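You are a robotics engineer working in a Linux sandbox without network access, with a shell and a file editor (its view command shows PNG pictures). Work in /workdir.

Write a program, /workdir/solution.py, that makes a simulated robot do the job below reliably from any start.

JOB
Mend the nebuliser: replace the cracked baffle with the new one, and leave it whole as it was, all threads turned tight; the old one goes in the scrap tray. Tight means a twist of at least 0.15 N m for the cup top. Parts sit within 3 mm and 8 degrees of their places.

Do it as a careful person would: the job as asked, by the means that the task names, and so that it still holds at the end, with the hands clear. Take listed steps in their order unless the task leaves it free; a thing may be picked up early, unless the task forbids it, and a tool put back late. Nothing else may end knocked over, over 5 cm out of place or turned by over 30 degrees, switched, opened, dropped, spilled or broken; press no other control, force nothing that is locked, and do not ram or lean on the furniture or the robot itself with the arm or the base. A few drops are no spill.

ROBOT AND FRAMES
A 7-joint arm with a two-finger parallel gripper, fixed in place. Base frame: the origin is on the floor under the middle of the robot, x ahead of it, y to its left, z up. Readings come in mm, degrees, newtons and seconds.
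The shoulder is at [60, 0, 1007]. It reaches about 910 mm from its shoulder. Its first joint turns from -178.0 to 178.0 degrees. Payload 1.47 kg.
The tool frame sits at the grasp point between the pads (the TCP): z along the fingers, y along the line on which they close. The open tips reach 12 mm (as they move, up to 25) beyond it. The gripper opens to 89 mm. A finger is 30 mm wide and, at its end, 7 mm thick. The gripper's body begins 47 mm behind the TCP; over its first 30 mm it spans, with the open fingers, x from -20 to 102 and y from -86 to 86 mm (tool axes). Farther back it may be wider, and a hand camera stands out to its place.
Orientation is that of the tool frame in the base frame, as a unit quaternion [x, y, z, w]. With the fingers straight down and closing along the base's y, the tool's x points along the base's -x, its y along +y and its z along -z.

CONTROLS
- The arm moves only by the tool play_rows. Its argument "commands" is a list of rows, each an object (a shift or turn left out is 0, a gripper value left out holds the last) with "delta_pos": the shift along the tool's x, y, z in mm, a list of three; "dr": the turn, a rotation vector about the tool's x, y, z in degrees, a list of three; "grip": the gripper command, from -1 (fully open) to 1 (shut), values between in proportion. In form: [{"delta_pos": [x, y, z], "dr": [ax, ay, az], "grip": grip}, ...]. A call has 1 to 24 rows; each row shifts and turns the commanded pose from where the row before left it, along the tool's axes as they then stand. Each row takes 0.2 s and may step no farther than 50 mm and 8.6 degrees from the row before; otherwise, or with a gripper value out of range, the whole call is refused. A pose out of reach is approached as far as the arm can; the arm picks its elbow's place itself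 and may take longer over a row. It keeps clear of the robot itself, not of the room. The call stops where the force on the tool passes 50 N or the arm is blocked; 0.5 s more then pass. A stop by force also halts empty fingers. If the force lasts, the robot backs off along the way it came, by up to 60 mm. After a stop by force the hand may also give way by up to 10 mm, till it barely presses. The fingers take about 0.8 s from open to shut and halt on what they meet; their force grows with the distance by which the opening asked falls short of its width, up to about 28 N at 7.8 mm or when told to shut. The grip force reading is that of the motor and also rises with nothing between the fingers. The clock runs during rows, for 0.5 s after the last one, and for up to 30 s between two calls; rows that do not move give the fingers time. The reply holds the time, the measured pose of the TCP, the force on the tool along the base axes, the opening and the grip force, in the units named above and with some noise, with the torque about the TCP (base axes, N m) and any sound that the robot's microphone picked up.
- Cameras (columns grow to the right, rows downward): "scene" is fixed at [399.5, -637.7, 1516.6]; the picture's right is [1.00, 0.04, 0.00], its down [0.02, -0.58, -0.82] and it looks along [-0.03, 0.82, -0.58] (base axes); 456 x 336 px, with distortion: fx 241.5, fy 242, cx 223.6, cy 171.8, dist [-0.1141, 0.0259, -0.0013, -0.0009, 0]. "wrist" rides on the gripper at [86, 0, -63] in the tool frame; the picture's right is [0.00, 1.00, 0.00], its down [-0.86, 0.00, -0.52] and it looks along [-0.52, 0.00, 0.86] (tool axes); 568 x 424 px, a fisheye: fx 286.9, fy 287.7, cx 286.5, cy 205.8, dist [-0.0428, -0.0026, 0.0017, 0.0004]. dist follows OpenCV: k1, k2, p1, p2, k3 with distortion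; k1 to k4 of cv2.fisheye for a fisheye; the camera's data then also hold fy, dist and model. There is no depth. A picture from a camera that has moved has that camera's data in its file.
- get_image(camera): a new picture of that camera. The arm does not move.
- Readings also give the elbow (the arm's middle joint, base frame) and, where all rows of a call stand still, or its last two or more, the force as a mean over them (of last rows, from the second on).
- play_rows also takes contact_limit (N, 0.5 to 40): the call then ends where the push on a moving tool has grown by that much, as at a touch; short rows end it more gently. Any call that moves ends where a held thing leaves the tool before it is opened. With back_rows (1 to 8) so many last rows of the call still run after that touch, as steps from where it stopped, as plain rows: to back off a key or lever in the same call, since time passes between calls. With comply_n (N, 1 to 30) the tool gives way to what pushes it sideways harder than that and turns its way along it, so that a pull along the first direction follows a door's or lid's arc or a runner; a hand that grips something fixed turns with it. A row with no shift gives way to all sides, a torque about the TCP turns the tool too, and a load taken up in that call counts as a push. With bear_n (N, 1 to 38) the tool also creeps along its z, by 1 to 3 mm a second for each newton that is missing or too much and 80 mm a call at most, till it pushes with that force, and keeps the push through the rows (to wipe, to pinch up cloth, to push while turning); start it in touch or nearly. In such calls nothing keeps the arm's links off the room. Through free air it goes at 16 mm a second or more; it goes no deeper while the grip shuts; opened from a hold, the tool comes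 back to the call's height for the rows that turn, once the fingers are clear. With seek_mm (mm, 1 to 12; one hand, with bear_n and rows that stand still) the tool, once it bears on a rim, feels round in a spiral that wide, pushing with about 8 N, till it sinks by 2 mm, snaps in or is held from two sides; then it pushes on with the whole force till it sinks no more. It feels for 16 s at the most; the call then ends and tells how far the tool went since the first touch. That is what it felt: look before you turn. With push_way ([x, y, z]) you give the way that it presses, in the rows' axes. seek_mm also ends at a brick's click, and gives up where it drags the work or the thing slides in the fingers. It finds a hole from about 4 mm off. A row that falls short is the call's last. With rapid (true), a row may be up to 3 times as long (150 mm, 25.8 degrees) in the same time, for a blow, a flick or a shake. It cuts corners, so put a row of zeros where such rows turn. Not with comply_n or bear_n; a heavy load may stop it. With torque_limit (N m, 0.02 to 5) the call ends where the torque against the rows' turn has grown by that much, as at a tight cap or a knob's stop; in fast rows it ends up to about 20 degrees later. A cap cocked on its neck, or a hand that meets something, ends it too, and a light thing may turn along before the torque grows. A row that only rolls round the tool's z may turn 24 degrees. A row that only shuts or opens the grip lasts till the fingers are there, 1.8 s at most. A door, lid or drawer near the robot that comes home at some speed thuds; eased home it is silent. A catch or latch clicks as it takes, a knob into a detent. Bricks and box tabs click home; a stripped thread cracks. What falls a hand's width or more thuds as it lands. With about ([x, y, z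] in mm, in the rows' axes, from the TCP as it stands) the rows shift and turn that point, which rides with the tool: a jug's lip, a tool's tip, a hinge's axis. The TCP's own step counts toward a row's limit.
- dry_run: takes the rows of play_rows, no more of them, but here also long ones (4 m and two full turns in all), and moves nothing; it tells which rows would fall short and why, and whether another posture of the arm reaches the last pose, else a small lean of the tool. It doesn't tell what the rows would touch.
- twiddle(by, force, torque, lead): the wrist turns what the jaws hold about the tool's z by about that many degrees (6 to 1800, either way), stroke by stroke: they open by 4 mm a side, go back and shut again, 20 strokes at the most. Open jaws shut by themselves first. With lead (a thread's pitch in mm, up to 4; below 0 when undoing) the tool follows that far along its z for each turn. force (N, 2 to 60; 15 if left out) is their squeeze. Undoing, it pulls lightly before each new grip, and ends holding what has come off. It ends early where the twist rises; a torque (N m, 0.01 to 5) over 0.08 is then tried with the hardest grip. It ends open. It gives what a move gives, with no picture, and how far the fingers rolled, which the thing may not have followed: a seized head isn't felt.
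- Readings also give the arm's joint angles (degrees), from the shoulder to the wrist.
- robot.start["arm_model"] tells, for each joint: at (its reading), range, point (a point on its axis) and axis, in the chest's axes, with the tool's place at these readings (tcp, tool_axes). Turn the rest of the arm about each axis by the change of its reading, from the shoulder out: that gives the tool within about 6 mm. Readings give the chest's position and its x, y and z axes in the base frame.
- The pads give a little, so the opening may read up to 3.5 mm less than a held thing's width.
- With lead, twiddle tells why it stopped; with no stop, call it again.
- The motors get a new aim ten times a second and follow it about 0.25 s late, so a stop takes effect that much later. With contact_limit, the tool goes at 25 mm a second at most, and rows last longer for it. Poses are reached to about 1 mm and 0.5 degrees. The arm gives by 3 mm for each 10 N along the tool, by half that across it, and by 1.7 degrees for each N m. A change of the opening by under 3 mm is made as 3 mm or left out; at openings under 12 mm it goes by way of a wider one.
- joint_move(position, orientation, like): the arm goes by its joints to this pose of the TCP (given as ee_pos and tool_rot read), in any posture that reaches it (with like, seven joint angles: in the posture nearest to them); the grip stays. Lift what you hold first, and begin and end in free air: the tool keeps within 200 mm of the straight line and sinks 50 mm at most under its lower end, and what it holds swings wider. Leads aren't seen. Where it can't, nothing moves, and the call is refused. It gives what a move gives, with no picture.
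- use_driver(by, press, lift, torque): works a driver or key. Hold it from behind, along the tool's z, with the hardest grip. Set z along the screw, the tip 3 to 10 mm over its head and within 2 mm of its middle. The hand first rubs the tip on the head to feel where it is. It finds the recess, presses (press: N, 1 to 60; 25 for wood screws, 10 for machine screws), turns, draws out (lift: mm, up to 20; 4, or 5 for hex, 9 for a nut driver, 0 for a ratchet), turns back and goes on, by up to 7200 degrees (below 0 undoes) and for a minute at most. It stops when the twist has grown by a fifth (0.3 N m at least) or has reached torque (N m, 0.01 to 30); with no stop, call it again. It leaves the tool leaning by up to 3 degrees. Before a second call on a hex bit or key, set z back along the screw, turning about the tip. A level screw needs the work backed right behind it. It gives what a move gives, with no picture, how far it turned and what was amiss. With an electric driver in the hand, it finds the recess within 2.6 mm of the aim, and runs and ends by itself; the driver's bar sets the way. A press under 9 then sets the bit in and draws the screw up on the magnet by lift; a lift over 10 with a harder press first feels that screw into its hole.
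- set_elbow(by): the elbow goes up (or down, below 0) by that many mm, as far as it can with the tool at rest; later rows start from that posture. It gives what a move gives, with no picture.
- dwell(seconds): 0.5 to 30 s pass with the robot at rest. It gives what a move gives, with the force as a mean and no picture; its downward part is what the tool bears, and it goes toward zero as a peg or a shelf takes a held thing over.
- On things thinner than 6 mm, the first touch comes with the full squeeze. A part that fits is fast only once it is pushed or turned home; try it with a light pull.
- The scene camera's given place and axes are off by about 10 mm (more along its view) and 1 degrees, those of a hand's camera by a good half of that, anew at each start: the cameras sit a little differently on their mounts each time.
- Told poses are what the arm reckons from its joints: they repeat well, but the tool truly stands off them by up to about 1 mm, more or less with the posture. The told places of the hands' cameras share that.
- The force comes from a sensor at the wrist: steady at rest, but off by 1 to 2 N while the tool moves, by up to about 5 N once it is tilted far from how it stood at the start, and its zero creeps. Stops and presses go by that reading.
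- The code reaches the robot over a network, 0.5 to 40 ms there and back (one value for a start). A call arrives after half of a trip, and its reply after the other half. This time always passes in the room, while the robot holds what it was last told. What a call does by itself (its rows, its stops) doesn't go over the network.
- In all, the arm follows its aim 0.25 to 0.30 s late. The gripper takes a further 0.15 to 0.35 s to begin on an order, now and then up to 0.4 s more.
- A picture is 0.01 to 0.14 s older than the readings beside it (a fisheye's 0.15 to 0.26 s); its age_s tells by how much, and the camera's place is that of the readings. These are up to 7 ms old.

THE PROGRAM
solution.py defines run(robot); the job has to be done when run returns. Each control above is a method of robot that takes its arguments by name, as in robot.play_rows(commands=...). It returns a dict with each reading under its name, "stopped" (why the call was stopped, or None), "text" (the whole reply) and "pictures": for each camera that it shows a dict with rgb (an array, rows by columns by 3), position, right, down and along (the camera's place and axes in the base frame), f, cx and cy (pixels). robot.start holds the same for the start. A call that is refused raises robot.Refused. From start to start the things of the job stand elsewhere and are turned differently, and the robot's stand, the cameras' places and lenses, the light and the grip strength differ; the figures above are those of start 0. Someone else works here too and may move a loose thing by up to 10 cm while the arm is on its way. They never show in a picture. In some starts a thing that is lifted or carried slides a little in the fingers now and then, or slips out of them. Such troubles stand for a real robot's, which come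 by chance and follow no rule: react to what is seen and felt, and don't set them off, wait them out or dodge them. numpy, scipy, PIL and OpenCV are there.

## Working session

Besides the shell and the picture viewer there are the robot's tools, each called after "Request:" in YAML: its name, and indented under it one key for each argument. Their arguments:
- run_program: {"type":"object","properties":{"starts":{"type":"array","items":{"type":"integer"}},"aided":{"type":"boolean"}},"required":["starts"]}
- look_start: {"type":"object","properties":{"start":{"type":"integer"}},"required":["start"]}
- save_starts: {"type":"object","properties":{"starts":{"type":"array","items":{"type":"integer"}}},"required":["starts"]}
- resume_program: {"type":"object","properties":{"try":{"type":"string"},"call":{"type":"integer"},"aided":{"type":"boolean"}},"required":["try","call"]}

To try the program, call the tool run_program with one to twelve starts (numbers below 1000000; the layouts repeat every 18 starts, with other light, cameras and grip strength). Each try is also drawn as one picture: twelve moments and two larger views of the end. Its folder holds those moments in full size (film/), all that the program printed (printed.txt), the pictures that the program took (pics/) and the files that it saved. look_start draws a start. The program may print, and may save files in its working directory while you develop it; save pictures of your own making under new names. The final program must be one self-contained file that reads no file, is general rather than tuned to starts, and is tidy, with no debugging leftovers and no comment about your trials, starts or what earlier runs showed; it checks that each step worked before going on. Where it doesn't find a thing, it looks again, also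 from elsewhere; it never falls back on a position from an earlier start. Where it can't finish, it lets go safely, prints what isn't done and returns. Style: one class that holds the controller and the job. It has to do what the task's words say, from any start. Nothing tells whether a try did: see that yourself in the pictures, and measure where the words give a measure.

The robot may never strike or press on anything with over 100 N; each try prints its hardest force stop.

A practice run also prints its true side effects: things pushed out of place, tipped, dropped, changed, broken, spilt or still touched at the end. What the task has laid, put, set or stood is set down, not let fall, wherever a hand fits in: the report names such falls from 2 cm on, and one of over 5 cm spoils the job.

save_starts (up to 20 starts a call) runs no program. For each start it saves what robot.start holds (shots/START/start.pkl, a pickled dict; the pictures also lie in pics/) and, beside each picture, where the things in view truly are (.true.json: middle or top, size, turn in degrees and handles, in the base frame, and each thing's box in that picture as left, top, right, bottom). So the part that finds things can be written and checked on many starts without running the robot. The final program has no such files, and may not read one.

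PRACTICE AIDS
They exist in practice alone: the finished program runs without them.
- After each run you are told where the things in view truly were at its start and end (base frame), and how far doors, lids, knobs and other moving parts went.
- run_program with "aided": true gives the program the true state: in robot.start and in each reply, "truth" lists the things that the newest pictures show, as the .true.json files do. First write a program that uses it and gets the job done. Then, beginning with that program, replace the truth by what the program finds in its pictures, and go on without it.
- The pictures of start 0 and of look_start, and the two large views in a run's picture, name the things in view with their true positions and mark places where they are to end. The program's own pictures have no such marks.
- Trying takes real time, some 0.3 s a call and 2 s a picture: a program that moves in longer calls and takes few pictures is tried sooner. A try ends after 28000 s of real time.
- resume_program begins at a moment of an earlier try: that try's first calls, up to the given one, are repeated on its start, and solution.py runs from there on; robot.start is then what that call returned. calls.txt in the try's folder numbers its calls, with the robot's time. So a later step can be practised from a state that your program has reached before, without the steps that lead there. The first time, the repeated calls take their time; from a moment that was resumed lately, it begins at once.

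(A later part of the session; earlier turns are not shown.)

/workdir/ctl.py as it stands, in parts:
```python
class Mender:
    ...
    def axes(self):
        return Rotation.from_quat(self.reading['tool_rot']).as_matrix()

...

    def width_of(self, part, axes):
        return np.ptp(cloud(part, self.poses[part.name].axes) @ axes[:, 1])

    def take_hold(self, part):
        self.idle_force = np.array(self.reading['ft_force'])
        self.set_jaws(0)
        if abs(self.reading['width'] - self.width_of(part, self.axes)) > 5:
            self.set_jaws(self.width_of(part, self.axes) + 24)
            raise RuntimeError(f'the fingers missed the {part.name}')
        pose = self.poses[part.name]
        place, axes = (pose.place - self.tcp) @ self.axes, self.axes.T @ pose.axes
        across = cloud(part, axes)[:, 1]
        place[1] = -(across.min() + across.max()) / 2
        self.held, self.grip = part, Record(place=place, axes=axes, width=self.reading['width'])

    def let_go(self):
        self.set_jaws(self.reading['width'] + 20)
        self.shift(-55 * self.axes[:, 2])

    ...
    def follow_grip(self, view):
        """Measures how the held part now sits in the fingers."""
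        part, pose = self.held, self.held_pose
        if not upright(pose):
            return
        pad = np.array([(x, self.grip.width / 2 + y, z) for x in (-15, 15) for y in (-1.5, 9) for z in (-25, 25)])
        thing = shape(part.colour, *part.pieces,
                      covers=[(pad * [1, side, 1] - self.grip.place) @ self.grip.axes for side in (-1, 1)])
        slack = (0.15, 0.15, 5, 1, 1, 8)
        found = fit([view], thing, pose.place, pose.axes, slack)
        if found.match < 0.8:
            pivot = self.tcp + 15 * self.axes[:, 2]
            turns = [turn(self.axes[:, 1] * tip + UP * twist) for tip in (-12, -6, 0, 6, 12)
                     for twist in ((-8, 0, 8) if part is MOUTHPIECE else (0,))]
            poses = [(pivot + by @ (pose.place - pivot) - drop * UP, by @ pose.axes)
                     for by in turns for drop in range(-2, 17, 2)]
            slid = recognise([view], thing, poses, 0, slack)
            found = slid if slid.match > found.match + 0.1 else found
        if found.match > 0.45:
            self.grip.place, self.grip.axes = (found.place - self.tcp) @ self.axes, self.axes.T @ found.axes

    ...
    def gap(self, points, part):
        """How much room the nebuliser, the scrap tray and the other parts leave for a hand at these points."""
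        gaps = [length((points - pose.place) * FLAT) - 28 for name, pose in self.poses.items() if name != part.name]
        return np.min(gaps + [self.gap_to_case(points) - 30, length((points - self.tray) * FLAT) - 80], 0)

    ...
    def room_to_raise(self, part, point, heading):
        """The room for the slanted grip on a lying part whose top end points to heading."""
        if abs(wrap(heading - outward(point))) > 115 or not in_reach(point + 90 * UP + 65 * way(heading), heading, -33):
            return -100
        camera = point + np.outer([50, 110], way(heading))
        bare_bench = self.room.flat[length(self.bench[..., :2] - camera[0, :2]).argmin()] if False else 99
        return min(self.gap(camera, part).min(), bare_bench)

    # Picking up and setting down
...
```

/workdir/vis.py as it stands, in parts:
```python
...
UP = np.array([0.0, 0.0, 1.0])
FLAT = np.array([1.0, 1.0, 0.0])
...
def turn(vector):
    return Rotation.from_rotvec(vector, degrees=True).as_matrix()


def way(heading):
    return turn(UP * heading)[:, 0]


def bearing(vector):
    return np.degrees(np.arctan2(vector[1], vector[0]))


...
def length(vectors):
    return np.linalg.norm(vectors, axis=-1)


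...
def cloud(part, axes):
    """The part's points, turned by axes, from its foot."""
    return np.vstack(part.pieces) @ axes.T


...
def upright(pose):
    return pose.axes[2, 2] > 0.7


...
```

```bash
    def take_off(self, part):
        if not self.held:
            self.pick(part)
        self.park()

    def find_tray(self):
        """Looks down on the scrap tray till it is seen at rest."""
        for _ in range(6):
            out = outward(self.tray)
            view = self.look_from(*self.above(self.tray - 110 * way(out) + 220 * UP, out, 15))
            trays = patches([view], 'red', grid(self.tray + 15 * UP, 210, 3), 120)
            if not trays or trays[0].share < 0.4:
                trays = patches(self.views_of(self.overview(420)), 'red', self.bench + (TRAY_FLOOR + 15) * UP, 120)
            if trays:
                before, self.tray = self.tray, trays[0].place - 15 * UP
                if length(self.tray - before) < 10:
                    return
        raise RuntimeError('the scrap tray is not to be found')

    def scrap(self, part):
        if not self.held:
            self.pick(part)
        self.find_tray()
        out = outward(self.tray)
        point = self.tray - way(out) * min(15, self.lean_for(self.tray))
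        if not self.set_down(point, out, self.lean_for(point)):
            raise RuntimeError('the floor of the scrap tray was not felt')
        if self.spot(part) is None:
            self.seek(part)
        self.find_tray()
        if length((self.poses[part.name].place - self.tray) * FLAT) > 50:
            raise RuntimeError('the cracked baffle is not in the scrap tray')

    # Putting together

    def aim_at_cup(self, heading):
        """Looks at the cup and at the held part in one picture."""
        marker = CLOSED_CUP if self.held is MOUTHPIECE else OPEN_CUP
        height = max(195, self.held.entry + self.held.hold + 35)
        for _ in range(5):
            view = self.look_from(self.cup + height * UP - 35 * way(heading), heading)
            found = recognise([view], marker, [(self.cup, turn(UP * self.front))], 15, SLIDING)
            if found.match < 0.55:
                self.find_nebuliser(marker)
                continue
            before, self.cup = self.cup, found.place
            if length(self.cup - before) < 3:
                self.follow_button([view])
                self.follow_grip(view)
                return
        raise RuntimeError('the cup is not to be found')

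    def tap(self, aside, depth):
        """Lowers the held part beside the cup's axis till it touches; tells the height of its foot."""
        start = self.cup + aside + (self.held.entry + 4) * UP
        lift = max(0, start[2] - self.held_pose.place[2]) * UP
        self.play(self.rows_through([(self.tcp + lift, self.heading, 0),
                                     (start - hand(self.heading) @ self.grip.place, self.heading, 0)], 7))
        self.settle(start, self.grip.place)
        self.feel((self.cup[2] + depth - self.held_pose.place[2]) * UP, step=1.5)
        return self.held_pose.place[2] - self.cup[2]

    def insert(self, heading):
        """Taps round the cup's axis till the held part goes in; tells the height of the rim that it passed."""
        part = self.held
        self.aim_at_cup(heading)
        if not self.held_straight():
            raise RuntimeError(f'the {part.name} has slid in the fingers')
        if part is MOUTHPIECE:
            heading = self.heading + wrap(self.front + self.spout - bearing(self.held_pose.axes[:, 0]))
        over = self.cup - hand(heading) @ self.grip.place
        self.move((over * FLAT + self.tcp * UP, heading, 0), (over + (max(part.entry, GUARD.entry) + 8) * UP, heading, 0), step=15)
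        if part.entry < GUARD.entry:
            self.feel((self.cup[2] + part.entry + 4 - self.held_pose.place[2]) * UP, step=4)
        shallow = part in (CUP_TOP, MOUTHPIECE)
        rim = self.tap(3.2 * way(heading + 90), part.seat) if shallow else part.entry
        rings = [(0, 1), (1.2, 6), (2.3, 11)]
        for aside in (radius * way(heading + 360 * i / count) for radius, count in rings for i in range(count)):
            if self.tap(aside, part.seat - 4) < (rim - 1.3 if shallow else part.seat + 6):
                return rim
        self.shift(45 * UP, step=7)
        self.park()
        raise RuntimeError(f'the {part.name} does not go in')

    def screw_tight(self):
        """Runs the cup top down in long strokes and tightens it in small steps, feeling the twist."""
        out, idle = outward(self.tcp), self.reading['ft_torque'][2]
        self.play([dict(delta_pos=[0, 0, 1.5])])
        total = 0
        for _ in range(160):
            twist = self.reading['ft_torque'][2] - idle
            if twist > TIGHT:
                return
            if twist > 0.2 and total < 360 or total > FREE_RUN + 480:
                break
            if self.heading < out - STROKE / 2 + 8:
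                self.regrip(out + STROKE / 2)
            before = self.heading
            if total < FREE_RUN - 5 and twist < 0.1:
                self.roll(min(FREE_RUN - total, before - out + STROKE / 2), torque_limit=0.13)
            else:
                self.roll(6 if twist < 0.1 else 2 if twist < 0.22 else 0.8)
            total += before - self.heading
        raise RuntimeError('the thread of the cup top does not take')

    def push_on(self, rim):
        """Works the mouthpiece on till it holds, sets its spout right and presses it home with shut fingers."""
        twist = [dict(dr=[0, 0, 1.5 * sign]) for sign in (1, 1, -1, -1, -1, -1, 1, 1)]
        for force in (10, 12, 14, 16):
            self.play([{}] * 4 + twist, bear_n=force, comply_n=2)
            if self.held_pose.place[2] < self.cup[2] + rim - 6:
                break
        else:
            self.ease_off()
            self.shift(45 * UP)
            self.park()
            raise RuntimeError('the mouthpiece does not go on')
        self.let_go()
        for _ in range(4):
            error = self.spout_heading(self.look_at_front()) - self.spout
            if abs(error) < 3.5:
                break
            self.poses[MOUTHPIECE.name].axes = turn(UP * (self.front + self.spout + error))
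            point, heading, _ = self.grip_station(MOUTHPIECE)
            self.travel(point + 45 * UP, heading)
            self.feel(point - self.tcp, force=6, step=4)
            self.take_hold(MOUTHPIECE)
            self.play([dict(dr=[0, 0, error / 6])] * 6)
            self.let_go()
        self.travel(self.cup + (DOME + TIPS + 14) * UP + 3 * way(self.back), self.back)
        self.set_jaws(0)
        self.feel(-18 * UP, step=1.1)
        for force in (16, 20, 24, 28, 33, 38):
            self.play([{}] * 7, bear_n=force, comply_n=2)
            if 'snap' in self.reading['text'] or self.tcp[2] < self.cup[2] + DOME + TIPS + 0.7:
                break
        self.shift(25 * UP)
        self.set_jaws(89)

    def check_seated(self, part):
        views = [self.look_from(self.cup + (CRUISE + 5) * UP, self.back + aside) for aside in (40, -40)]
        seat = self.seat_of(part)
        poses = [(seat.place + rise * UP, seat.axes) for rise in range(0, 24, 2)]
        found = recognise(views, self.visible(part), poses, 6, (9, 9, 9, 0, 0, 9))
        if found.match > 0.5:
            self.poses[part.name] = found
        if found.match < 0.5 or found.place[2] > seat.place[2] + 2.5:
            raise RuntimeError(f'the {part.name} is not home')

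    def put_on(self, part):
        self.fetch(part)
        rim = self.insert(outward(self.cup) + STROKE / 2 if part is CUP_TOP else self.back)
        if part is MOUTHPIECE:
            self.push_on(rim)
        else:
            if part is CUP_TOP:
                self.screw_tight()
            self.let_go()
        self.check_seated(part)
        if part is MOUTHPIECE and abs(self.spout_heading(self.look_at_front()) - self.spout) > 6:
            raise RuntimeError('the spout points askew')

    # The job

    def back_off(self):
        """Gets the hand clear after a mishap. What is on the cup is left there."""
        if self.held:
            foot = self.held_pose.place - self.cup
            if length(foot * FLAT) < 6 and foot[2] < self.held.entry - 1:
                self.set_jaws(self.reading['width'] + 20)
        if self.cup is not None and self.tcp[2] < self.cup[2] + CRUISE:
            self.feel(-50 * self.axes[:, 2], force=8, step=5)

    def attempt(self, step, *parts, tries=5):
        for _ in range(tries):
            try:
                step(*parts)
                return True
            except (RuntimeError, self.robot.Refused) as trouble:
                print(f'Trouble: {trouble}.')
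            with suppress(RuntimeError, self.robot.Refused):
                self.back_off()
        return False

    def withdraw(self):
        if self.held:
            self.park()
        if self.cup is not None:
            self.travel(self.cup - 120 * way(outward(self.cup)) + 320 * UP, outward(self.cup))

    def get_ready(self):
        """Takes a posture that leaves the wrist room to roll both ways."""
        self.reading = self.robot.joint_move(position=[535, 0, 1127], orientation=[1, 0, 0, 0],
                                             like=[0, 0, 0, 90, 0, 90, 0])

    def mend(self):
        steps = [('get the arm ready', self.get_ready), ('find the things', self.survey)]
        steps += [(f'take off the {part.name}', self.take_off, part) for part in (MOUTHPIECE, CUP_TOP, GUARD)]
        steps += [('scrap the cracked baffle', self.scrap, OLD_BAFFLE)]
        steps += [(f'fit the {part.name}', self.put_on, part) for part in (NEW_BAFFLE, GUARD, CUP_TOP, MOUTHPIECE)]
        while steps and self.attempt(*steps[0][1:]):
            steps.pop(0)
        self.attempt(self.withdraw, tries=2)
        print('Not done: ' + '; '.join(step[0] for step in steps) + '.' if steps else 'The nebuliser is mended.')


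def run(robot):
    Mender(robot).mend()
E
sed -i 's/^from types import/from contextlib import suppress\nfrom types import/' vis.py
cat > tail.py <<'E'


# ---- development logging
import builtins, pickle, functools, traceback, time as _time
LOG = open('log.txt', 'w'); PICS = []; TRUTH = {}; DEPTH = [0]; COUNT = [0]; NOW = [0]
np.set_printoptions(precision=1, suppress=True, linewidth=200)
def log(*a): builtins.print('%4d %5.0f' % (COUNT[0], NOW[0]), ' ' * DEPTH[0], *a, file=LOG, flush=True)
def print(*a): log('PRINT', *a); builtins.print(*a)
class Budget(BaseException): pass
class Spy:
    def __init__(s, r): s.r = r; s.start = r.start; s.Refused = r.Refused; s.m = None
    def __getattr__(s, name):
        def f(**k):
            COUNT[0] += 1
            if COUNT[0] > BUDGET: raise Budget()
            r = getattr(s.r, name)(**k)
            for x in r.get('truth') or []:
                o = TRUTH.get(x['name'])
                if o and 'centre' in x and 'shirt' not in x['name'] and (x['name'] not in [p.name for p in (MOUTHPIECE, CUP_TOP, GUARD, OLD_BAFFLE, NEW_BAFFLE)] or abs(x['tilt'] - o['tilt']) > 8) and length(np.subtract(o['centre'], x['centre'])) > 2.5: log('MOVED', x['name'], o['centre'], x['centre'], x['yaw'], x['tilt'])
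                TRUTH[x['name']] = x
            if name == 'get_image':
                P = dict(r['pictures']['wrist']); m = s.m
                P.update(png=cv2.imencode('.jpg', P.pop('rgb'), [1, 97, cv2.IMWRITE_JPEG_SAMPLING_FACTOR, cv2.IMWRITE_JPEG_SAMPLING_FACTOR_444])[1], known=dict(TRUTH), ee=m.tcp, R=m.axes, tag=str(COUNT[0]), grey=m.grey, mount=m.mount); PICS.append(P)
            else:
                NOW[0] = r['time']
                x = [l[:150] for l in r['text'].split('\n') if not l.startswith(('mean force', 'chest', 'elbow', 'truth', 'pictures', 'time:', 'ee_pos', 'tool_rot', 'ft_force:', 'ft_torque:', 'width', 'grip_force', 'joint')) and 'as much as was asked' not in l and 'stops so far' not in l]
                if x: log('#', np.array(r['ee_pos']), r['width'], x)
                if 'bear_n' in k: log('bear', k['bear_n'], np.array(r['ee_pos']), r['ft_force'])
            return r
        return f
def brief(v):
    if isinstance(v, Record): return getattr(v, 'name', None) or getattr(v, 'colour', None) or 'at %s m=%.2f' % (v.place, getattr(v, 'match', -1)) if not hasattr(v, 'rgb') else 'view'
    if isinstance(v, (list, tuple)): return '[' + ','.join(brief(x) for x in v[:3]) + ']'
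    if isinstance(v, dict) or callable(v): return '.'
    return '%.1f' % v if isinstance(v, float) else str(v)
def err(part, pose):
    t = TRUTH.get(part.name)
    if not t: return ''
    c = np.vstack(part.pieces); c = pose.place + pose.axes @ ((c.min(0) + c.max(0)) / 2)
    return 'err %s tilt %d/%.0f' % (c - t['centre'], t['tilt'], np.degrees(np.arccos(np.clip(pose.axes[2, 2], -1, 1)))) + (' yaw %.0f' % wrap(bearing(pose.axes[:, 0]) + 90 - t['yaw']) if part is MOUTHPIECE else '')
def cuperr(m):
    t = TRUTH.get('loan nebuliser')
    return 'cup %s front %.1f ' % (m.cup, m.front) + ('err %s %.1f' % (m.cup - (t['centre'] + 36 * way(t['yaw']) - 57 * UP), wrap(m.front + 90 - t['yaw'])) if t and m.cup is not None else '')
EXTRA = dict(spot=lambda m, p: brief(m.poses[p.name]) + ' ' + err(p, m.poses[p.name]) + ' last %.2f' % LAST[0], check_seated=lambda m, p: brief(m.poses[p.name]) + err(p, m.poses[p.name]),
    examine=lambda m, p, x: '%.2f ' % LAST[0] + err(p, m.poses[p.name]),
    follow_grip=lambda m, v: '%s m=%.2f %s' % (m.grip.place, LAST[0], err(m.held, m.held_pose)), take_hold=lambda m, p: '%s %s' % (m.grip.place, m.grip.width),
    fit_mount=lambda m, *a: '%.2f %s %s' % (LAST[0], m.mount, cuperr(m)), find_nebuliser=lambda m, *a: cuperr(m), aim_at_cup=lambda m, *a: cuperr(m), sight_trays=lambda m, v: '%s %s' % (m.tray, brief(m.poses.get('new baffle'))),
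    tap=lambda m, *a: '%s %s' % (m.held_pose.place - m.cup, m.reading['ft_force']), screw_tight=lambda m: str(TQ[-30:]))
LAST = [0]; TQ = []
_fit = fit
def fit(*a, **k):
    f = _fit(*a, **k); LAST[0] = f.match; return f
def traced(name):
    f = getattr(Mender, name)
    def g(m, *a, **k):
        big = name not in EXTRA and name not in ('spout_heading', 'free_spot', 'guesses')
        if big: log('>', name, *map(brief, a))
        DEPTH[0] += 1
        try: r = f(m, *a, **k)
        finally: DEPTH[0] -= 1
        if not big or r is not None: log('<', name, *map(brief, a), '=', brief(r), EXTRA[name](m, *a) if name in EXTRA else '')
        return r
    setattr(Mender, name, g)
for _n in list(EXTRA) + 'survey sight_cup calibrate spout_heading seek guesses free_spot pick set_down park take_off scrap put_on insert push_on slip_off_baffle withdraw'.split():
    if hasattr(Mender, _n): traced(_n)
_roll = Mender.roll
def _r(m, *a, **k):
    r = _roll(m, *a, **k); TQ.append(m.reading['ft_torque'][2]); return r
Mender.roll = _r
BUDGET = 650
def job(m): m.mend()
def run(robot):
    spy = Spy(robot); m = spy.m = Mender(spy)
    try: job(m)
    except BaseException: print(traceback.format_exc()[-900:])
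    finally:
        pickle.dump(PICS, open('pics.pkl', 'wb')); pickle.dump({k: v for k, v in m.__dict__.items() if k not in ('robot', 'reading')}, open('state.pkl', 'wb'))
        log('END', [(k, v['centre'], v['yaw'], v['tilt']) for k, v in TRUTH.items() if k in ('mouthpiece', 'cup top', 'loan nebuliser')])
E
cat vis.py ctl.py tail.py > solution.py; cd /tmp && python -c "
import sys; sys.path.insert(0,'/workdir'); import solution"; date
```

```text
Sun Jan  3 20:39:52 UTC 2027
```

Request:
run_program:
  starts: [8,3,10]
  aided: true

```text
start 8: the program ran to its end; ended at 243 s after 157 calls; force stops 0; side effects: none; picture: runs/017_start8/film.png
truly, at the start (base frame, mm): loan nebuliser middle [527.0, -55.0, 797.0], turned -100.0 degrees; new baffle middle [611.0, 155.0, 764.0], turned 134.0 degrees; cup top middle [521.0, -90.0, 868.0], turned -100.0 degrees; mouthpiece middle [509.0, -87.0, 898.0], turned -100.0 degrees; scrap tray inside top [607.0, -301.0, 744.0], turned -67.0 degrees
truly, at the end (base frame, mm): loan nebuliser middle [526.0, -56.0, 797.0], turned -100.0 degrees; new baffle middle [611.0, 155.0, 764.0], turned 134.0 degrees; spray guard middle [474.0, 247.0, 758.0], turned -60.0 degrees; cup top middle [449.0, -341.0, 763.0], turned -150.0 degrees; mouthpiece middle [496.0, 150.0, 759.0], turned -71.0 degrees; cracked baffle middle [520.0, -90.0, 852.0], turned -100.0 degrees; scrap tray inside top [607.0, -301.0, 744.0], turned -67.0 degrees; scrap tray middle [607.0, -301.0, 755.0], turned -67.0 degrees; white spares tray middle [637.0, 144.0, 744.0], turned -92.0 degrees
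Trouble: the fingers missed the cracked baffle.
Trouble: the fingers missed the cracked baffle.
Trouble: the fingers missed the cracked baffle.
Trouble: the fingers missed the cracked baffle.
Trouble: the fingers missed the cracked baffle.
Not done: scrap the cracked baffle; fit the new baffle; fit the spray guard; fit the cup top; fit the mouthpiece.

start 3: the program ran to its end; ended at 239 s after 156 calls; force stops 0; side effects: none; picture: runs/017_start3/film.png
truly, at the start (base frame, mm): loan nebuliser middle [695.0, 22.0, 797.0], turned -103.0 degrees; new baffle middle [694.0, 281.0, 764.0], turned -98.0 degrees; cup top middle [688.0, -12.0, 868.0], turned -103.0 degrees; mouthpiece middle [676.0, -9.0, 898.0], turned -103.0 degrees; scrap tray inside top [717.0, -186.0, 744.0], turned -88.0 degrees
truly, at the end (base frame, mm): loan nebuliser middle [695.0, 22.0, 797.0], turned -103.0 degrees; new baffle middle [694.0, 281.0, 764.0], turned -98.0 degrees; spray guard middle [557.0, -252.0, 758.0], turned -117.0 degrees; cup top middle [556.0, 156.0, 763.0], turned -104.0 degrees; mouthpiece middle [554.0, -144.0, 759.0], turned -106.0 degrees; cracked baffle middle [687.0, -12.0, 852.0], turned -102.0 degrees; scrap tray inside top [717.0, -186.0, 744.0], turned -88.0 degrees; scrap tray middle [717.0, -186.0, 755.0], turned -88.0 degrees; white spares tray middle [694.0, 281.0, 744.0], turned -98.0 degrees
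Trouble: the fingers missed the cracked baffle.
Trouble: the fingers missed the cracked baffle.
Trouble: the fingers missed the cracked baffle.
Trouble: the fingers missed the cracked baffle.
Trouble: the fingers missed the cracked baffle.
Not done: scrap the cracked baffle; fit the new baffle; fit the spray guard; fit the cup top; fit the mouthpiece.

start 10: the program ran to its end; ended at 244 s after 155 calls; force stops 0; side effects: none; picture: runs/017_start10/film.png
truly, at the start (base frame, mm): loan nebuliser middle [600.0, -74.0, 797.0], turned -103.0 degrees; new baffle middle [544.0, 207.0, 764.0], turned -170.0 degrees; cup top middle [592.0, -108.0, 868.0], turned -103.0 degrees; mouthpiece middle [581.0, -105.0, 898.0], turned -103.0 degrees; scrap tray inside top [599.0, -285.0, 744.0], turned -98.0 degrees; scrap tray middle [599.0, -285.0, 755.0], turned -98.0 degrees
truly, at the end (base frame, mm): loan nebuliser middle [600.0, -74.0, 797.0], turned -103.0 degrees; new baffle middle [544.0, 207.0, 764.0], turned -170.0 degrees; spray guard middle [438.0, 24.0, 758.0], turned -87.0 degrees; cup top middle [449.0, -229.0, 763.0], turned -143.0 degrees; mouthpiece middle [424.0, -72.0, 759.0], turned -102.0 degrees; cracked baffle middle [592.0, -109.0, 852.0], turned -109.0 degrees; scrap tray inside top [599.0, -285.0, 744.0], turned -98.0 degrees; scrap tray middle [599.0, -285.0, 755.0], turned -98.0 degrees; nebuliser leaflet middle [841.0, -63.0, 873.0], turned -87.0 degrees; white spares tray middle [566.0, 194.0, 744.0], turned -106.0 degrees
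Trouble: the fingers missed the cracked baffle.
Trouble: the fingers missed the cracked baffle.
Trouble: the fingers missed the cracked baffle.
Trouble: the fingers missed the cracked baffle.
Trouble: the fingers missed the cracked baffle.
Not done: scrap the cracked baffle; fit the new baffle; fit the spray guard; fit the cup top; fit the mouthpiece.
```

```bash
cd /workdir && head -70 runs/017_start8/log.txt | cut -c1-200; grep -h "fit_mount\|sight_trays\|spout" runs/017_start{3,10}/log.txt | cut -c1-200
```

```text
   1     4  > survey
   5     8   > sight_cup [view,view]
   7    11    < find_nebuliser teal = True cup [521.  -93.4 746. ] front 169.7 err [ 0.2 -3.   6. ] -0.3
   7    11   < sight_cup [view,view] = True 
   7    11   > calibrate [.,.]
  16    27    < fit_mount [view,view,view] [30,30,30] = True 0.87 [-5.  -0.1  4.3 -0.2  0.2 -0.2] cup [521.  -88.9 738.8] front 169.7 err [ 0.3  1.5 -1.2] -0.3
  25    42    < fit_mount [view,view,view] [30,30,0] = True 0.87 [-4.7 -0.7  3.8 -0.4  0.   0.1] cup [520.9 -88.9 740.1] front 169.7 err [0.2 1.5 0.1] -0.3
  25    42    < spout_heading view = 0.3 
  25    42   < calibrate [.,.] = True 
  25    42   < sight_trays [view,view] = True [ 610.9 -301.9  744.1] at [613.9 157.1 744.1] m=-1.00
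  25    42  > take_off mouthpiece
  25    42   > pick mouthpiece
  28    45    < spot mouthpiece = 0.1 at [520.9 -88.8 879.1] m=1.00 err [0.3 0.3 0.9] tilt 0/0 yaw -1 last 1.00
  30    46    < spot mouthpiece = 0.1 at [520.9 -88.8 879.1] m=0.97 err [0.2 0.4 0.9] tilt 0/0 yaw -0 last 0.97
  35    53    < take_hold mouthpiece = None [ 0.3 -0.  28.5] 26.8
  38    60    # [520.7 -89.6 916.9] 26.8 ['heard: pop']
  41    67   > park
  41    67    < free_spot . = [[496.9 151.1 740.1],19.1] 
  41    67    > set_down [496.9 151.1 740.1] 19.1 -0.3
  43    70     < follow_grip view = None [ 0.3 -0.  28.1] m=0.95 err [0.2 1.4 1.4] tilt 2/1 yaw 0
  47    78    < set_down [496.9 151.1 740.1] 19.1 -0.3 = True 
  48    78    < spot mouthpiece = 0.7 at [508.1 154.6 740.6] m=0.94 err [0.7 0.7 1.2] tilt 0/1 yaw -0 last 0.94
  48    78  > take_off cup top
  48    78   > pick cup top
  52    86    < spot cup top = 0.4 at [521.3 -89.1 845.1] m=0.95 err [1.3 0.9 0.1] tilt 0/0 last 0.95
  54    88    < spot cup top = 0.1 at [521.3 -89.  845.1] m=0.97 err [1.3 1.  0.1] tilt 0/0 last 0.97
  59    94    < take_hold cup top = None [ 0.4 -0.  28.9] 44.5
  65   107    < take_hold cup top = None [ 0.5  0.  29.2] 44.9
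  71   120    < take_hold cup top = None [ 0.2 -0.  29.3] 43.9
  75   129   > park
  75   129    < free_spot . = [[ 448.9 -340.9  740.1],-41.2] 
  75   129    > set_down [ 448.9 -340.9  740.1] -41.2 0.1
  78   136     < follow_grip view = None [ 0.3 -0.  28.4] m=1.00 err [ 0.6 -0.1  1.6] tilt 0/0
  82   144    < set_down [ 448.9 -340.9  740.1] -41.2 0.1 = True 
  83   144    < spot cup top = 0.4 at [ 450.4 -341.1  741.2] m=0.99 err [ 1.3 -0.2  1.2] tilt 0/0 last 0.99
  83   144  > take_off spray guard
  83   144   > pick spray guard
  86   149    < spot spray guard = 0.5 at [520.5 -89.3 835.1] m=1.00 err [0.5 0.7 0.6] tilt 0/0 last 1.00
  88   150    < spot spray guard = 0.3 at [520.3 -89.1 835.1] m=1.00 err [0.3 0.9 0.6] tilt 0/0 last 1.00
  93   157    < take_hold spray guard = None [ 0.5 -0.  46.9] 22.8
  93   157    > slip_off_baffle
  96   161   > park
  96   161    < free_spot . = [[472.9 247.1 740.1],30.9] 
  96   161    > set_down [472.9 247.1 740.1] 30.9 0.1
  98   166     < follow_grip view = None [ 0.6 -0.  47. ] m=1.00 err [-0.3  0.2  0.6] tilt 0/0
 102   173    < set_down [472.9 247.1 740.1] 30.9 0.1 = True 
 103   173    < spot spray guard = 0.7 at [473.6 247.8 740.3] m=1.00 err [-0.4  0.9  0.8] tilt 0/0 last 1.00
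 103   173  > scrap cracked baffle
 103   173   > pick cracked baffle
 106   178    < spot cracked baffle = 0.8 at [521.3 -89.6 832.1] m=0.91 err [1.3 0.4 0.1] tilt 0/0 last 0.91
 108   180    < spot cracked baffle = 0.2 at [521.5 -89.5 832.1] m=0.97 err [1.5 0.5 0.1] tilt 0/0 last 0.97
 114   187  PRINT Trouble: the fingers missed the cracked baffle.
 115   190  > scrap cracked baffle
 115   190   > pick cracked baffle
 118   192    < spot cracked baffle = 0.8 at [521.1 -88.8 832.1] m=0.99 err [0.1 0.2 0.1] tilt 0/0 last 0.99
 120   194    < spot cracked baffle = 0.2 at [521.3 -88.9 832.1] m=0.94 err [0.3 0.1 0.1] tilt 0/0 last 0.94
 124   200  PRINT Trouble: the fingers missed the cracked baffle.
 125   203  > scrap cracked baffle
 125   203   > pick cracked baffle
 128   205    < spot cracked baffle = 0.5 at [521.6 -89.2 832.1] m=1.00 err [1.6 0.8 0.1] tilt 0/0 last 1.00
 130   206    < spot cracked baffle = 0.2 at [521.5 -89.  832.1] m=1.00 err [1.5 1.  0.1] tilt 0/0 last 1.00
 136   214  PRINT Trouble: the fingers missed the cracked baffle.
 137   216  > scrap cracked baffle
 137   216   > pick cracked baffle
 140   219    < spot cracked baffle = 0.5 at [521.3 -89.5 832.1] m=0.90 err [1.3 0.5 0.1] tilt 0/0 last 0.90
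 142   220    < spot cracked baffle = 0.2 at [521.4 -89.3 832.1] m=1.00 err [1.4 0.7 0.1] tilt 0/0 last 1.00
 146   226  PRINT Trouble: the fingers missed the cracked baffle.
 147   229  > scrap cracked baffle
 147   229   > pick cracked baffle
 150   232    < spot cracked baffle = 0.2 at [521.5 -89.1 832.1] m=1.00 err [1.5 0.9 0.1] tilt 0/0 last 1.00
  16    27    < fit_mount [view,view,view] [30,30,30] = True 0.87 [ 0.2 -5.3 -1.2  0.1  0.1  0.8] cup [687.4 -12.4 739.2] front 167.9 err [ 0.5  0.7 -0.8] 0.9
  25    43    < fit_mount [view,view,view] [30,30,0] = True 0.91 [ 0.8 -4.5 -0.9  0.3 -0.   0.8] cup [687.4 -12.3 739.8] front 167.9 err [ 0.5  0.7 -0.2] 0.9
  25    43    < spout_heading view = -0.0 
  25    43   < sight_trays [view,view] = True [ 723.4 -189.3  743.8] at [696.4 278.7 743.8] m=-1.00
  16    28    < fit_mount [view,view,view] [30,30,30] = True 0.86 [-2.9 -1.   4.4 -0.2 -0.1 -0.3] cup [ 593.2 -108.3  738.8] front 167.5 err [ 1.3  0.8 -1.2] 0.5
  25    43    < fit_mount [view,view,view] [30,30,0] = True 0.89 [-2.3 -0.7  4.5 -0.1 -0.3 -0.2] cup [ 593.2 -108.2  739.5] front 167.5 err [ 1.3  0.9 -0.5] 0.5
  25    43    < spout_heading view = -0.1 
  25    43   < sight_trays [view,view] = True [ 605.2 -288.2  743.5] at [545.2 206.8 743.5] m=-1.00
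```

```bash
cd /workdir && cat > ed.py <<'E'
def sub(f,*pairs):
    s=open(f).read()
    for a,b in zip(pairs[::2],pairs[1::2]):
        assert s.count(a)==1,(s.count(a),a)
        s=s.replace(a,b)
    open(f,'w').write(s)
E
python - <<'E'
from ed import sub
sub('ctl.py',
"""    def width_of(self, part, axes):
        return np.ptp(cloud(part, self.poses[part.name].axes) @ axes[:, 1])
""","""    def width_of(self, part):
        \"\"\"The part's width between the jaws, above its foot.\"\"\"
        points = np.vstack(part.pieces)
        return np.ptp(points[points[:, 2] > 10] @ self.poses[part.name].axes.T @ self.axes[:, 1])
""",
"""        camera = point + np.outer([50, 110], way(heading))
        bare_bench = self.room.flat[length(self.bench[..., :2] - camera[0, :2]).argmin()] if False else 99
        return min(self.gap(camera, part).min(), bare_bench)
""","""        return self.gap(point + np.outer([50, 110], way(heading)), part).min()
""",
"""        self.let_go()
        return True
""","""        part, pose = self.held, self.held_pose
        self.let_go()
        if upright(pose):
            self.poses[part.name] = Record(place=pose.place * FLAT + point * UP, axes=turn(UP * bearing(pose.axes[:, 0])))
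        return True
""")
E
sed -i 's/self.width_of(part, self.axes)/self.width_of(part)/' ctl.py; cat vis.py ctl.py tail.py > solution.py
```

```text
(no output)
```

Request:
run_program:
  starts: [8,3,13,4,12,0]
  aided: true

```text
start 8: the program ran to its end; ended at 457 s after 289 calls; force stops 1, the hardest at 50 N; side effects: none; picture: runs/018_start8/film.png
truly, at the start (base frame, mm): loan nebuliser middle [527.0, -55.0, 797.0], turned -100.0 degrees; new baffle middle [611.0, 155.0, 764.0], turned 134.0 degrees; cup top middle [521.0, -90.0, 868.0], turned -100.0 degrees; mouthpiece middle [509.0, -87.0, 898.0], turned -100.0 degrees; scrap tray inside top [607.0, -301.0, 744.0], turned -67.0 degrees
truly, at the end (base frame, mm): loan nebuliser middle [528.0, -55.0, 797.0], turned -99.0 degrees; cup top middle [522.0, -90.0, 868.0], turned -145.0 degrees; mouthpiece middle [510.0, -88.0, 898.0], turned -98.0 degrees; cracked baffle middle [610.0, -302.0, 764.0], turned -119.0 degrees; scrap tray inside top [607.0, -301.0, 744.0], turned -67.0 degrees; scrap tray middle [607.0, -301.0, 755.0], turned -67.0 degrees; white spares tray middle [637.0, 144.0, 744.0], turned -92.0 degrees
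The nebuliser is mended.

start 3: the program ran to its end; ended at 480 s after 323 calls; force stops 1, the hardest at 50 N; side effects: none; picture: runs/018_start3/film.png
truly, at the start (base frame, mm): loan nebuliser middle [695.0, 22.0, 797.0], turned -103.0 degrees; new baffle middle [694.0, 281.0, 764.0], turned -98.0 degrees; cup top middle [688.0, -12.0, 868.0], turned -103.0 degrees; mouthpiece middle [676.0, -9.0, 898.0], turned -103.0 degrees; scrap tray inside top [717.0, -186.0, 744.0], turned -88.0 degrees
truly, at the end (base frame, mm): loan nebuliser middle [696.0, 22.0, 797.0], turned -103.0 degrees; cup top middle [688.0, -12.0, 868.0], turned -75.0 degrees; mouthpiece middle [676.0, -9.0, 898.0], turned -102.0 degrees; cracked baffle middle [719.0, -186.0, 764.0], turned -107.0 degrees; scrap tray inside top [717.0, -186.0, 744.0], turned -88.0 degrees; scrap tray middle [717.0, -186.0, 755.0], turned -88.0 degrees; white spares tray middle [694.0, 281.0, 744.0], turned -98.0 degrees
The nebuliser is mended.

start 13: the program ran to its end; ended at 443 s after 284 calls; force stops 0; side effects: none; picture: runs/018_start13/film.png
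truly, at the start (base frame, mm): loan nebuliser middle [492.0, 59.0, 797.0], turned -73.0 degrees; new baffle middle [563.0, 311.0, 764.0], turned -20.0 degrees; cup top middle [503.0, 25.0, 868.0], turned -73.0 degrees; mouthpiece middle [491.0, 22.0, 898.0], turned -73.0 degrees; scrap tray inside top [562.0, -172.0, 744.0], turned -65.0 degrees
truly, at the end (base frame, mm): loan nebuliser middle [492.0, 58.0, 797.0], turned -73.0 degrees; cup top middle [503.0, 24.0, 868.0], turned 47.0 degrees; mouthpiece middle [491.0, 21.0, 898.0], turned -71.0 degrees; cracked baffle middle [562.0, -170.0, 764.0], turned -109.0 degrees; scrap tray inside top [562.0, -172.0, 744.0], turned -65.0 degrees; scrap tray middle [562.0, -172.0, 755.0], turned -65.0 degrees; nebuliser leaflet middle [762.0, 58.0, 873.0], turned -90.0 degrees
The nebuliser is mended.

start 4: the program ran to its end; ended at 463 s after 296 calls; force stops 0; side effects: none; picture: runs/018_start4/film.png
truly, at the start (base frame, mm): loan nebuliser middle [507.0, 30.0, 797.0], turned -78.0 degrees; new baffle middle [561.0, 261.0, 764.0], turned 92.0 degrees; cup top middle [514.0, -4.0, 868.0], turned -78.0 degrees; mouthpiece middle [502.0, -7.0, 898.0], turned -78.0 degrees; scrap tray inside top [569.0, -209.0, 744.0], turned -118.0 degrees
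truly, at the end (base frame, mm): loan nebuliser middle [506.0, 30.0, 797.0], turned -80.0 degrees; cup top middle [512.0, -5.0, 868.0], turned 34.0 degrees; mouthpiece middle [500.0, -7.0, 898.0], turned -79.0 degrees; cracked baffle middle [571.0, -208.0, 764.0], turned -114.0 degrees; scrap tray inside top [569.0, -209.0, 744.0], turned -118.0 degrees; scrap tray middle [569.0, -209.0, 755.0], turned -118.0 degrees; white spares tray middle [543.0, 219.0, 744.0], turned -103.0 degrees
The nebuliser is mended.

start 12: the program ran to its end; ended at 426 s after 272 calls; force stops 0; side effects: none; picture: runs/018_start12/film.png
truly, at the start (base frame, mm): loan nebuliser middle [481.0, 35.0, 797.0], turned -88.0 degrees; new baffle middle [512.0, 300.0, 764.0], turned -175.0 degrees; cup top middle [482.0, 0.0, 868.0], turned -88.0 degrees; mouthpiece middle [469.0, 0.0, 898.0], turned -88.0 degrees; scrap tray inside top [515.0, -214.0, 744.0], turned -119.0 degrees; white spares tray middle [492.0, 287.0, 744.0], turned -98.0 degrees
truly, at the end (base frame, mm): loan nebuliser middle [480.0, 35.0, 797.0], turned -89.0 degrees; cup top middle [481.0, 0.0, 868.0], turned 34.0 degrees; mouthpiece middle [469.0, -1.0, 898.0], turned -88.0 degrees; cracked baffle middle [517.0, -211.0, 764.0], turned -116.0 degrees; scrap tray inside top [515.0, -214.0, 744.0], turned -119.0 degrees; scrap tray middle [515.0, -214.0, 755.0], turned -119.0 degrees; white spares tray middle [492.0, 287.0, 744.0], turned -98.0 degrees
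The nebuliser is mended.

start 0: the program ran to its end; ended at 463 s after 299 calls; force stops 0; side effects: none; picture: runs/018_start0/film.png
truly, at the start (base frame, mm): loan nebuliser middle [608.0, -31.0, 797.0], turned -73.0 degrees; new baffle middle [686.0, 165.0, 764.0], turned -97.0 degrees; cup top middle [619.0, -65.0, 868.0], turned -73.0 degrees; mouthpiece middle [607.0, -68.0, 898.0], turned -73.0 degrees; scrap tray inside top [738.0, -240.0, 744.0], turned -107.0 degrees
truly, at the end (base frame, mm): loan nebuliser middle [608.0, -31.0, 797.0], turned -73.0 degrees; cup top middle [618.0, -65.0, 868.0], turned 47.0 degrees; mouthpiece middle [607.0, -69.0, 898.0], turned -71.0 degrees; cracked baffle middle [737.0, -237.0, 764.0], turned -114.0 degrees; scrap tray inside top [738.0, -240.0, 744.0], turned -107.0 degrees; white spares tray middle [686.0, 165.0, 744.0], turned -97.0 degrees; scrap tray middle [738.0, -240.0, 755.0], turned -107.0 degrees
The nebuliser is mended.
```

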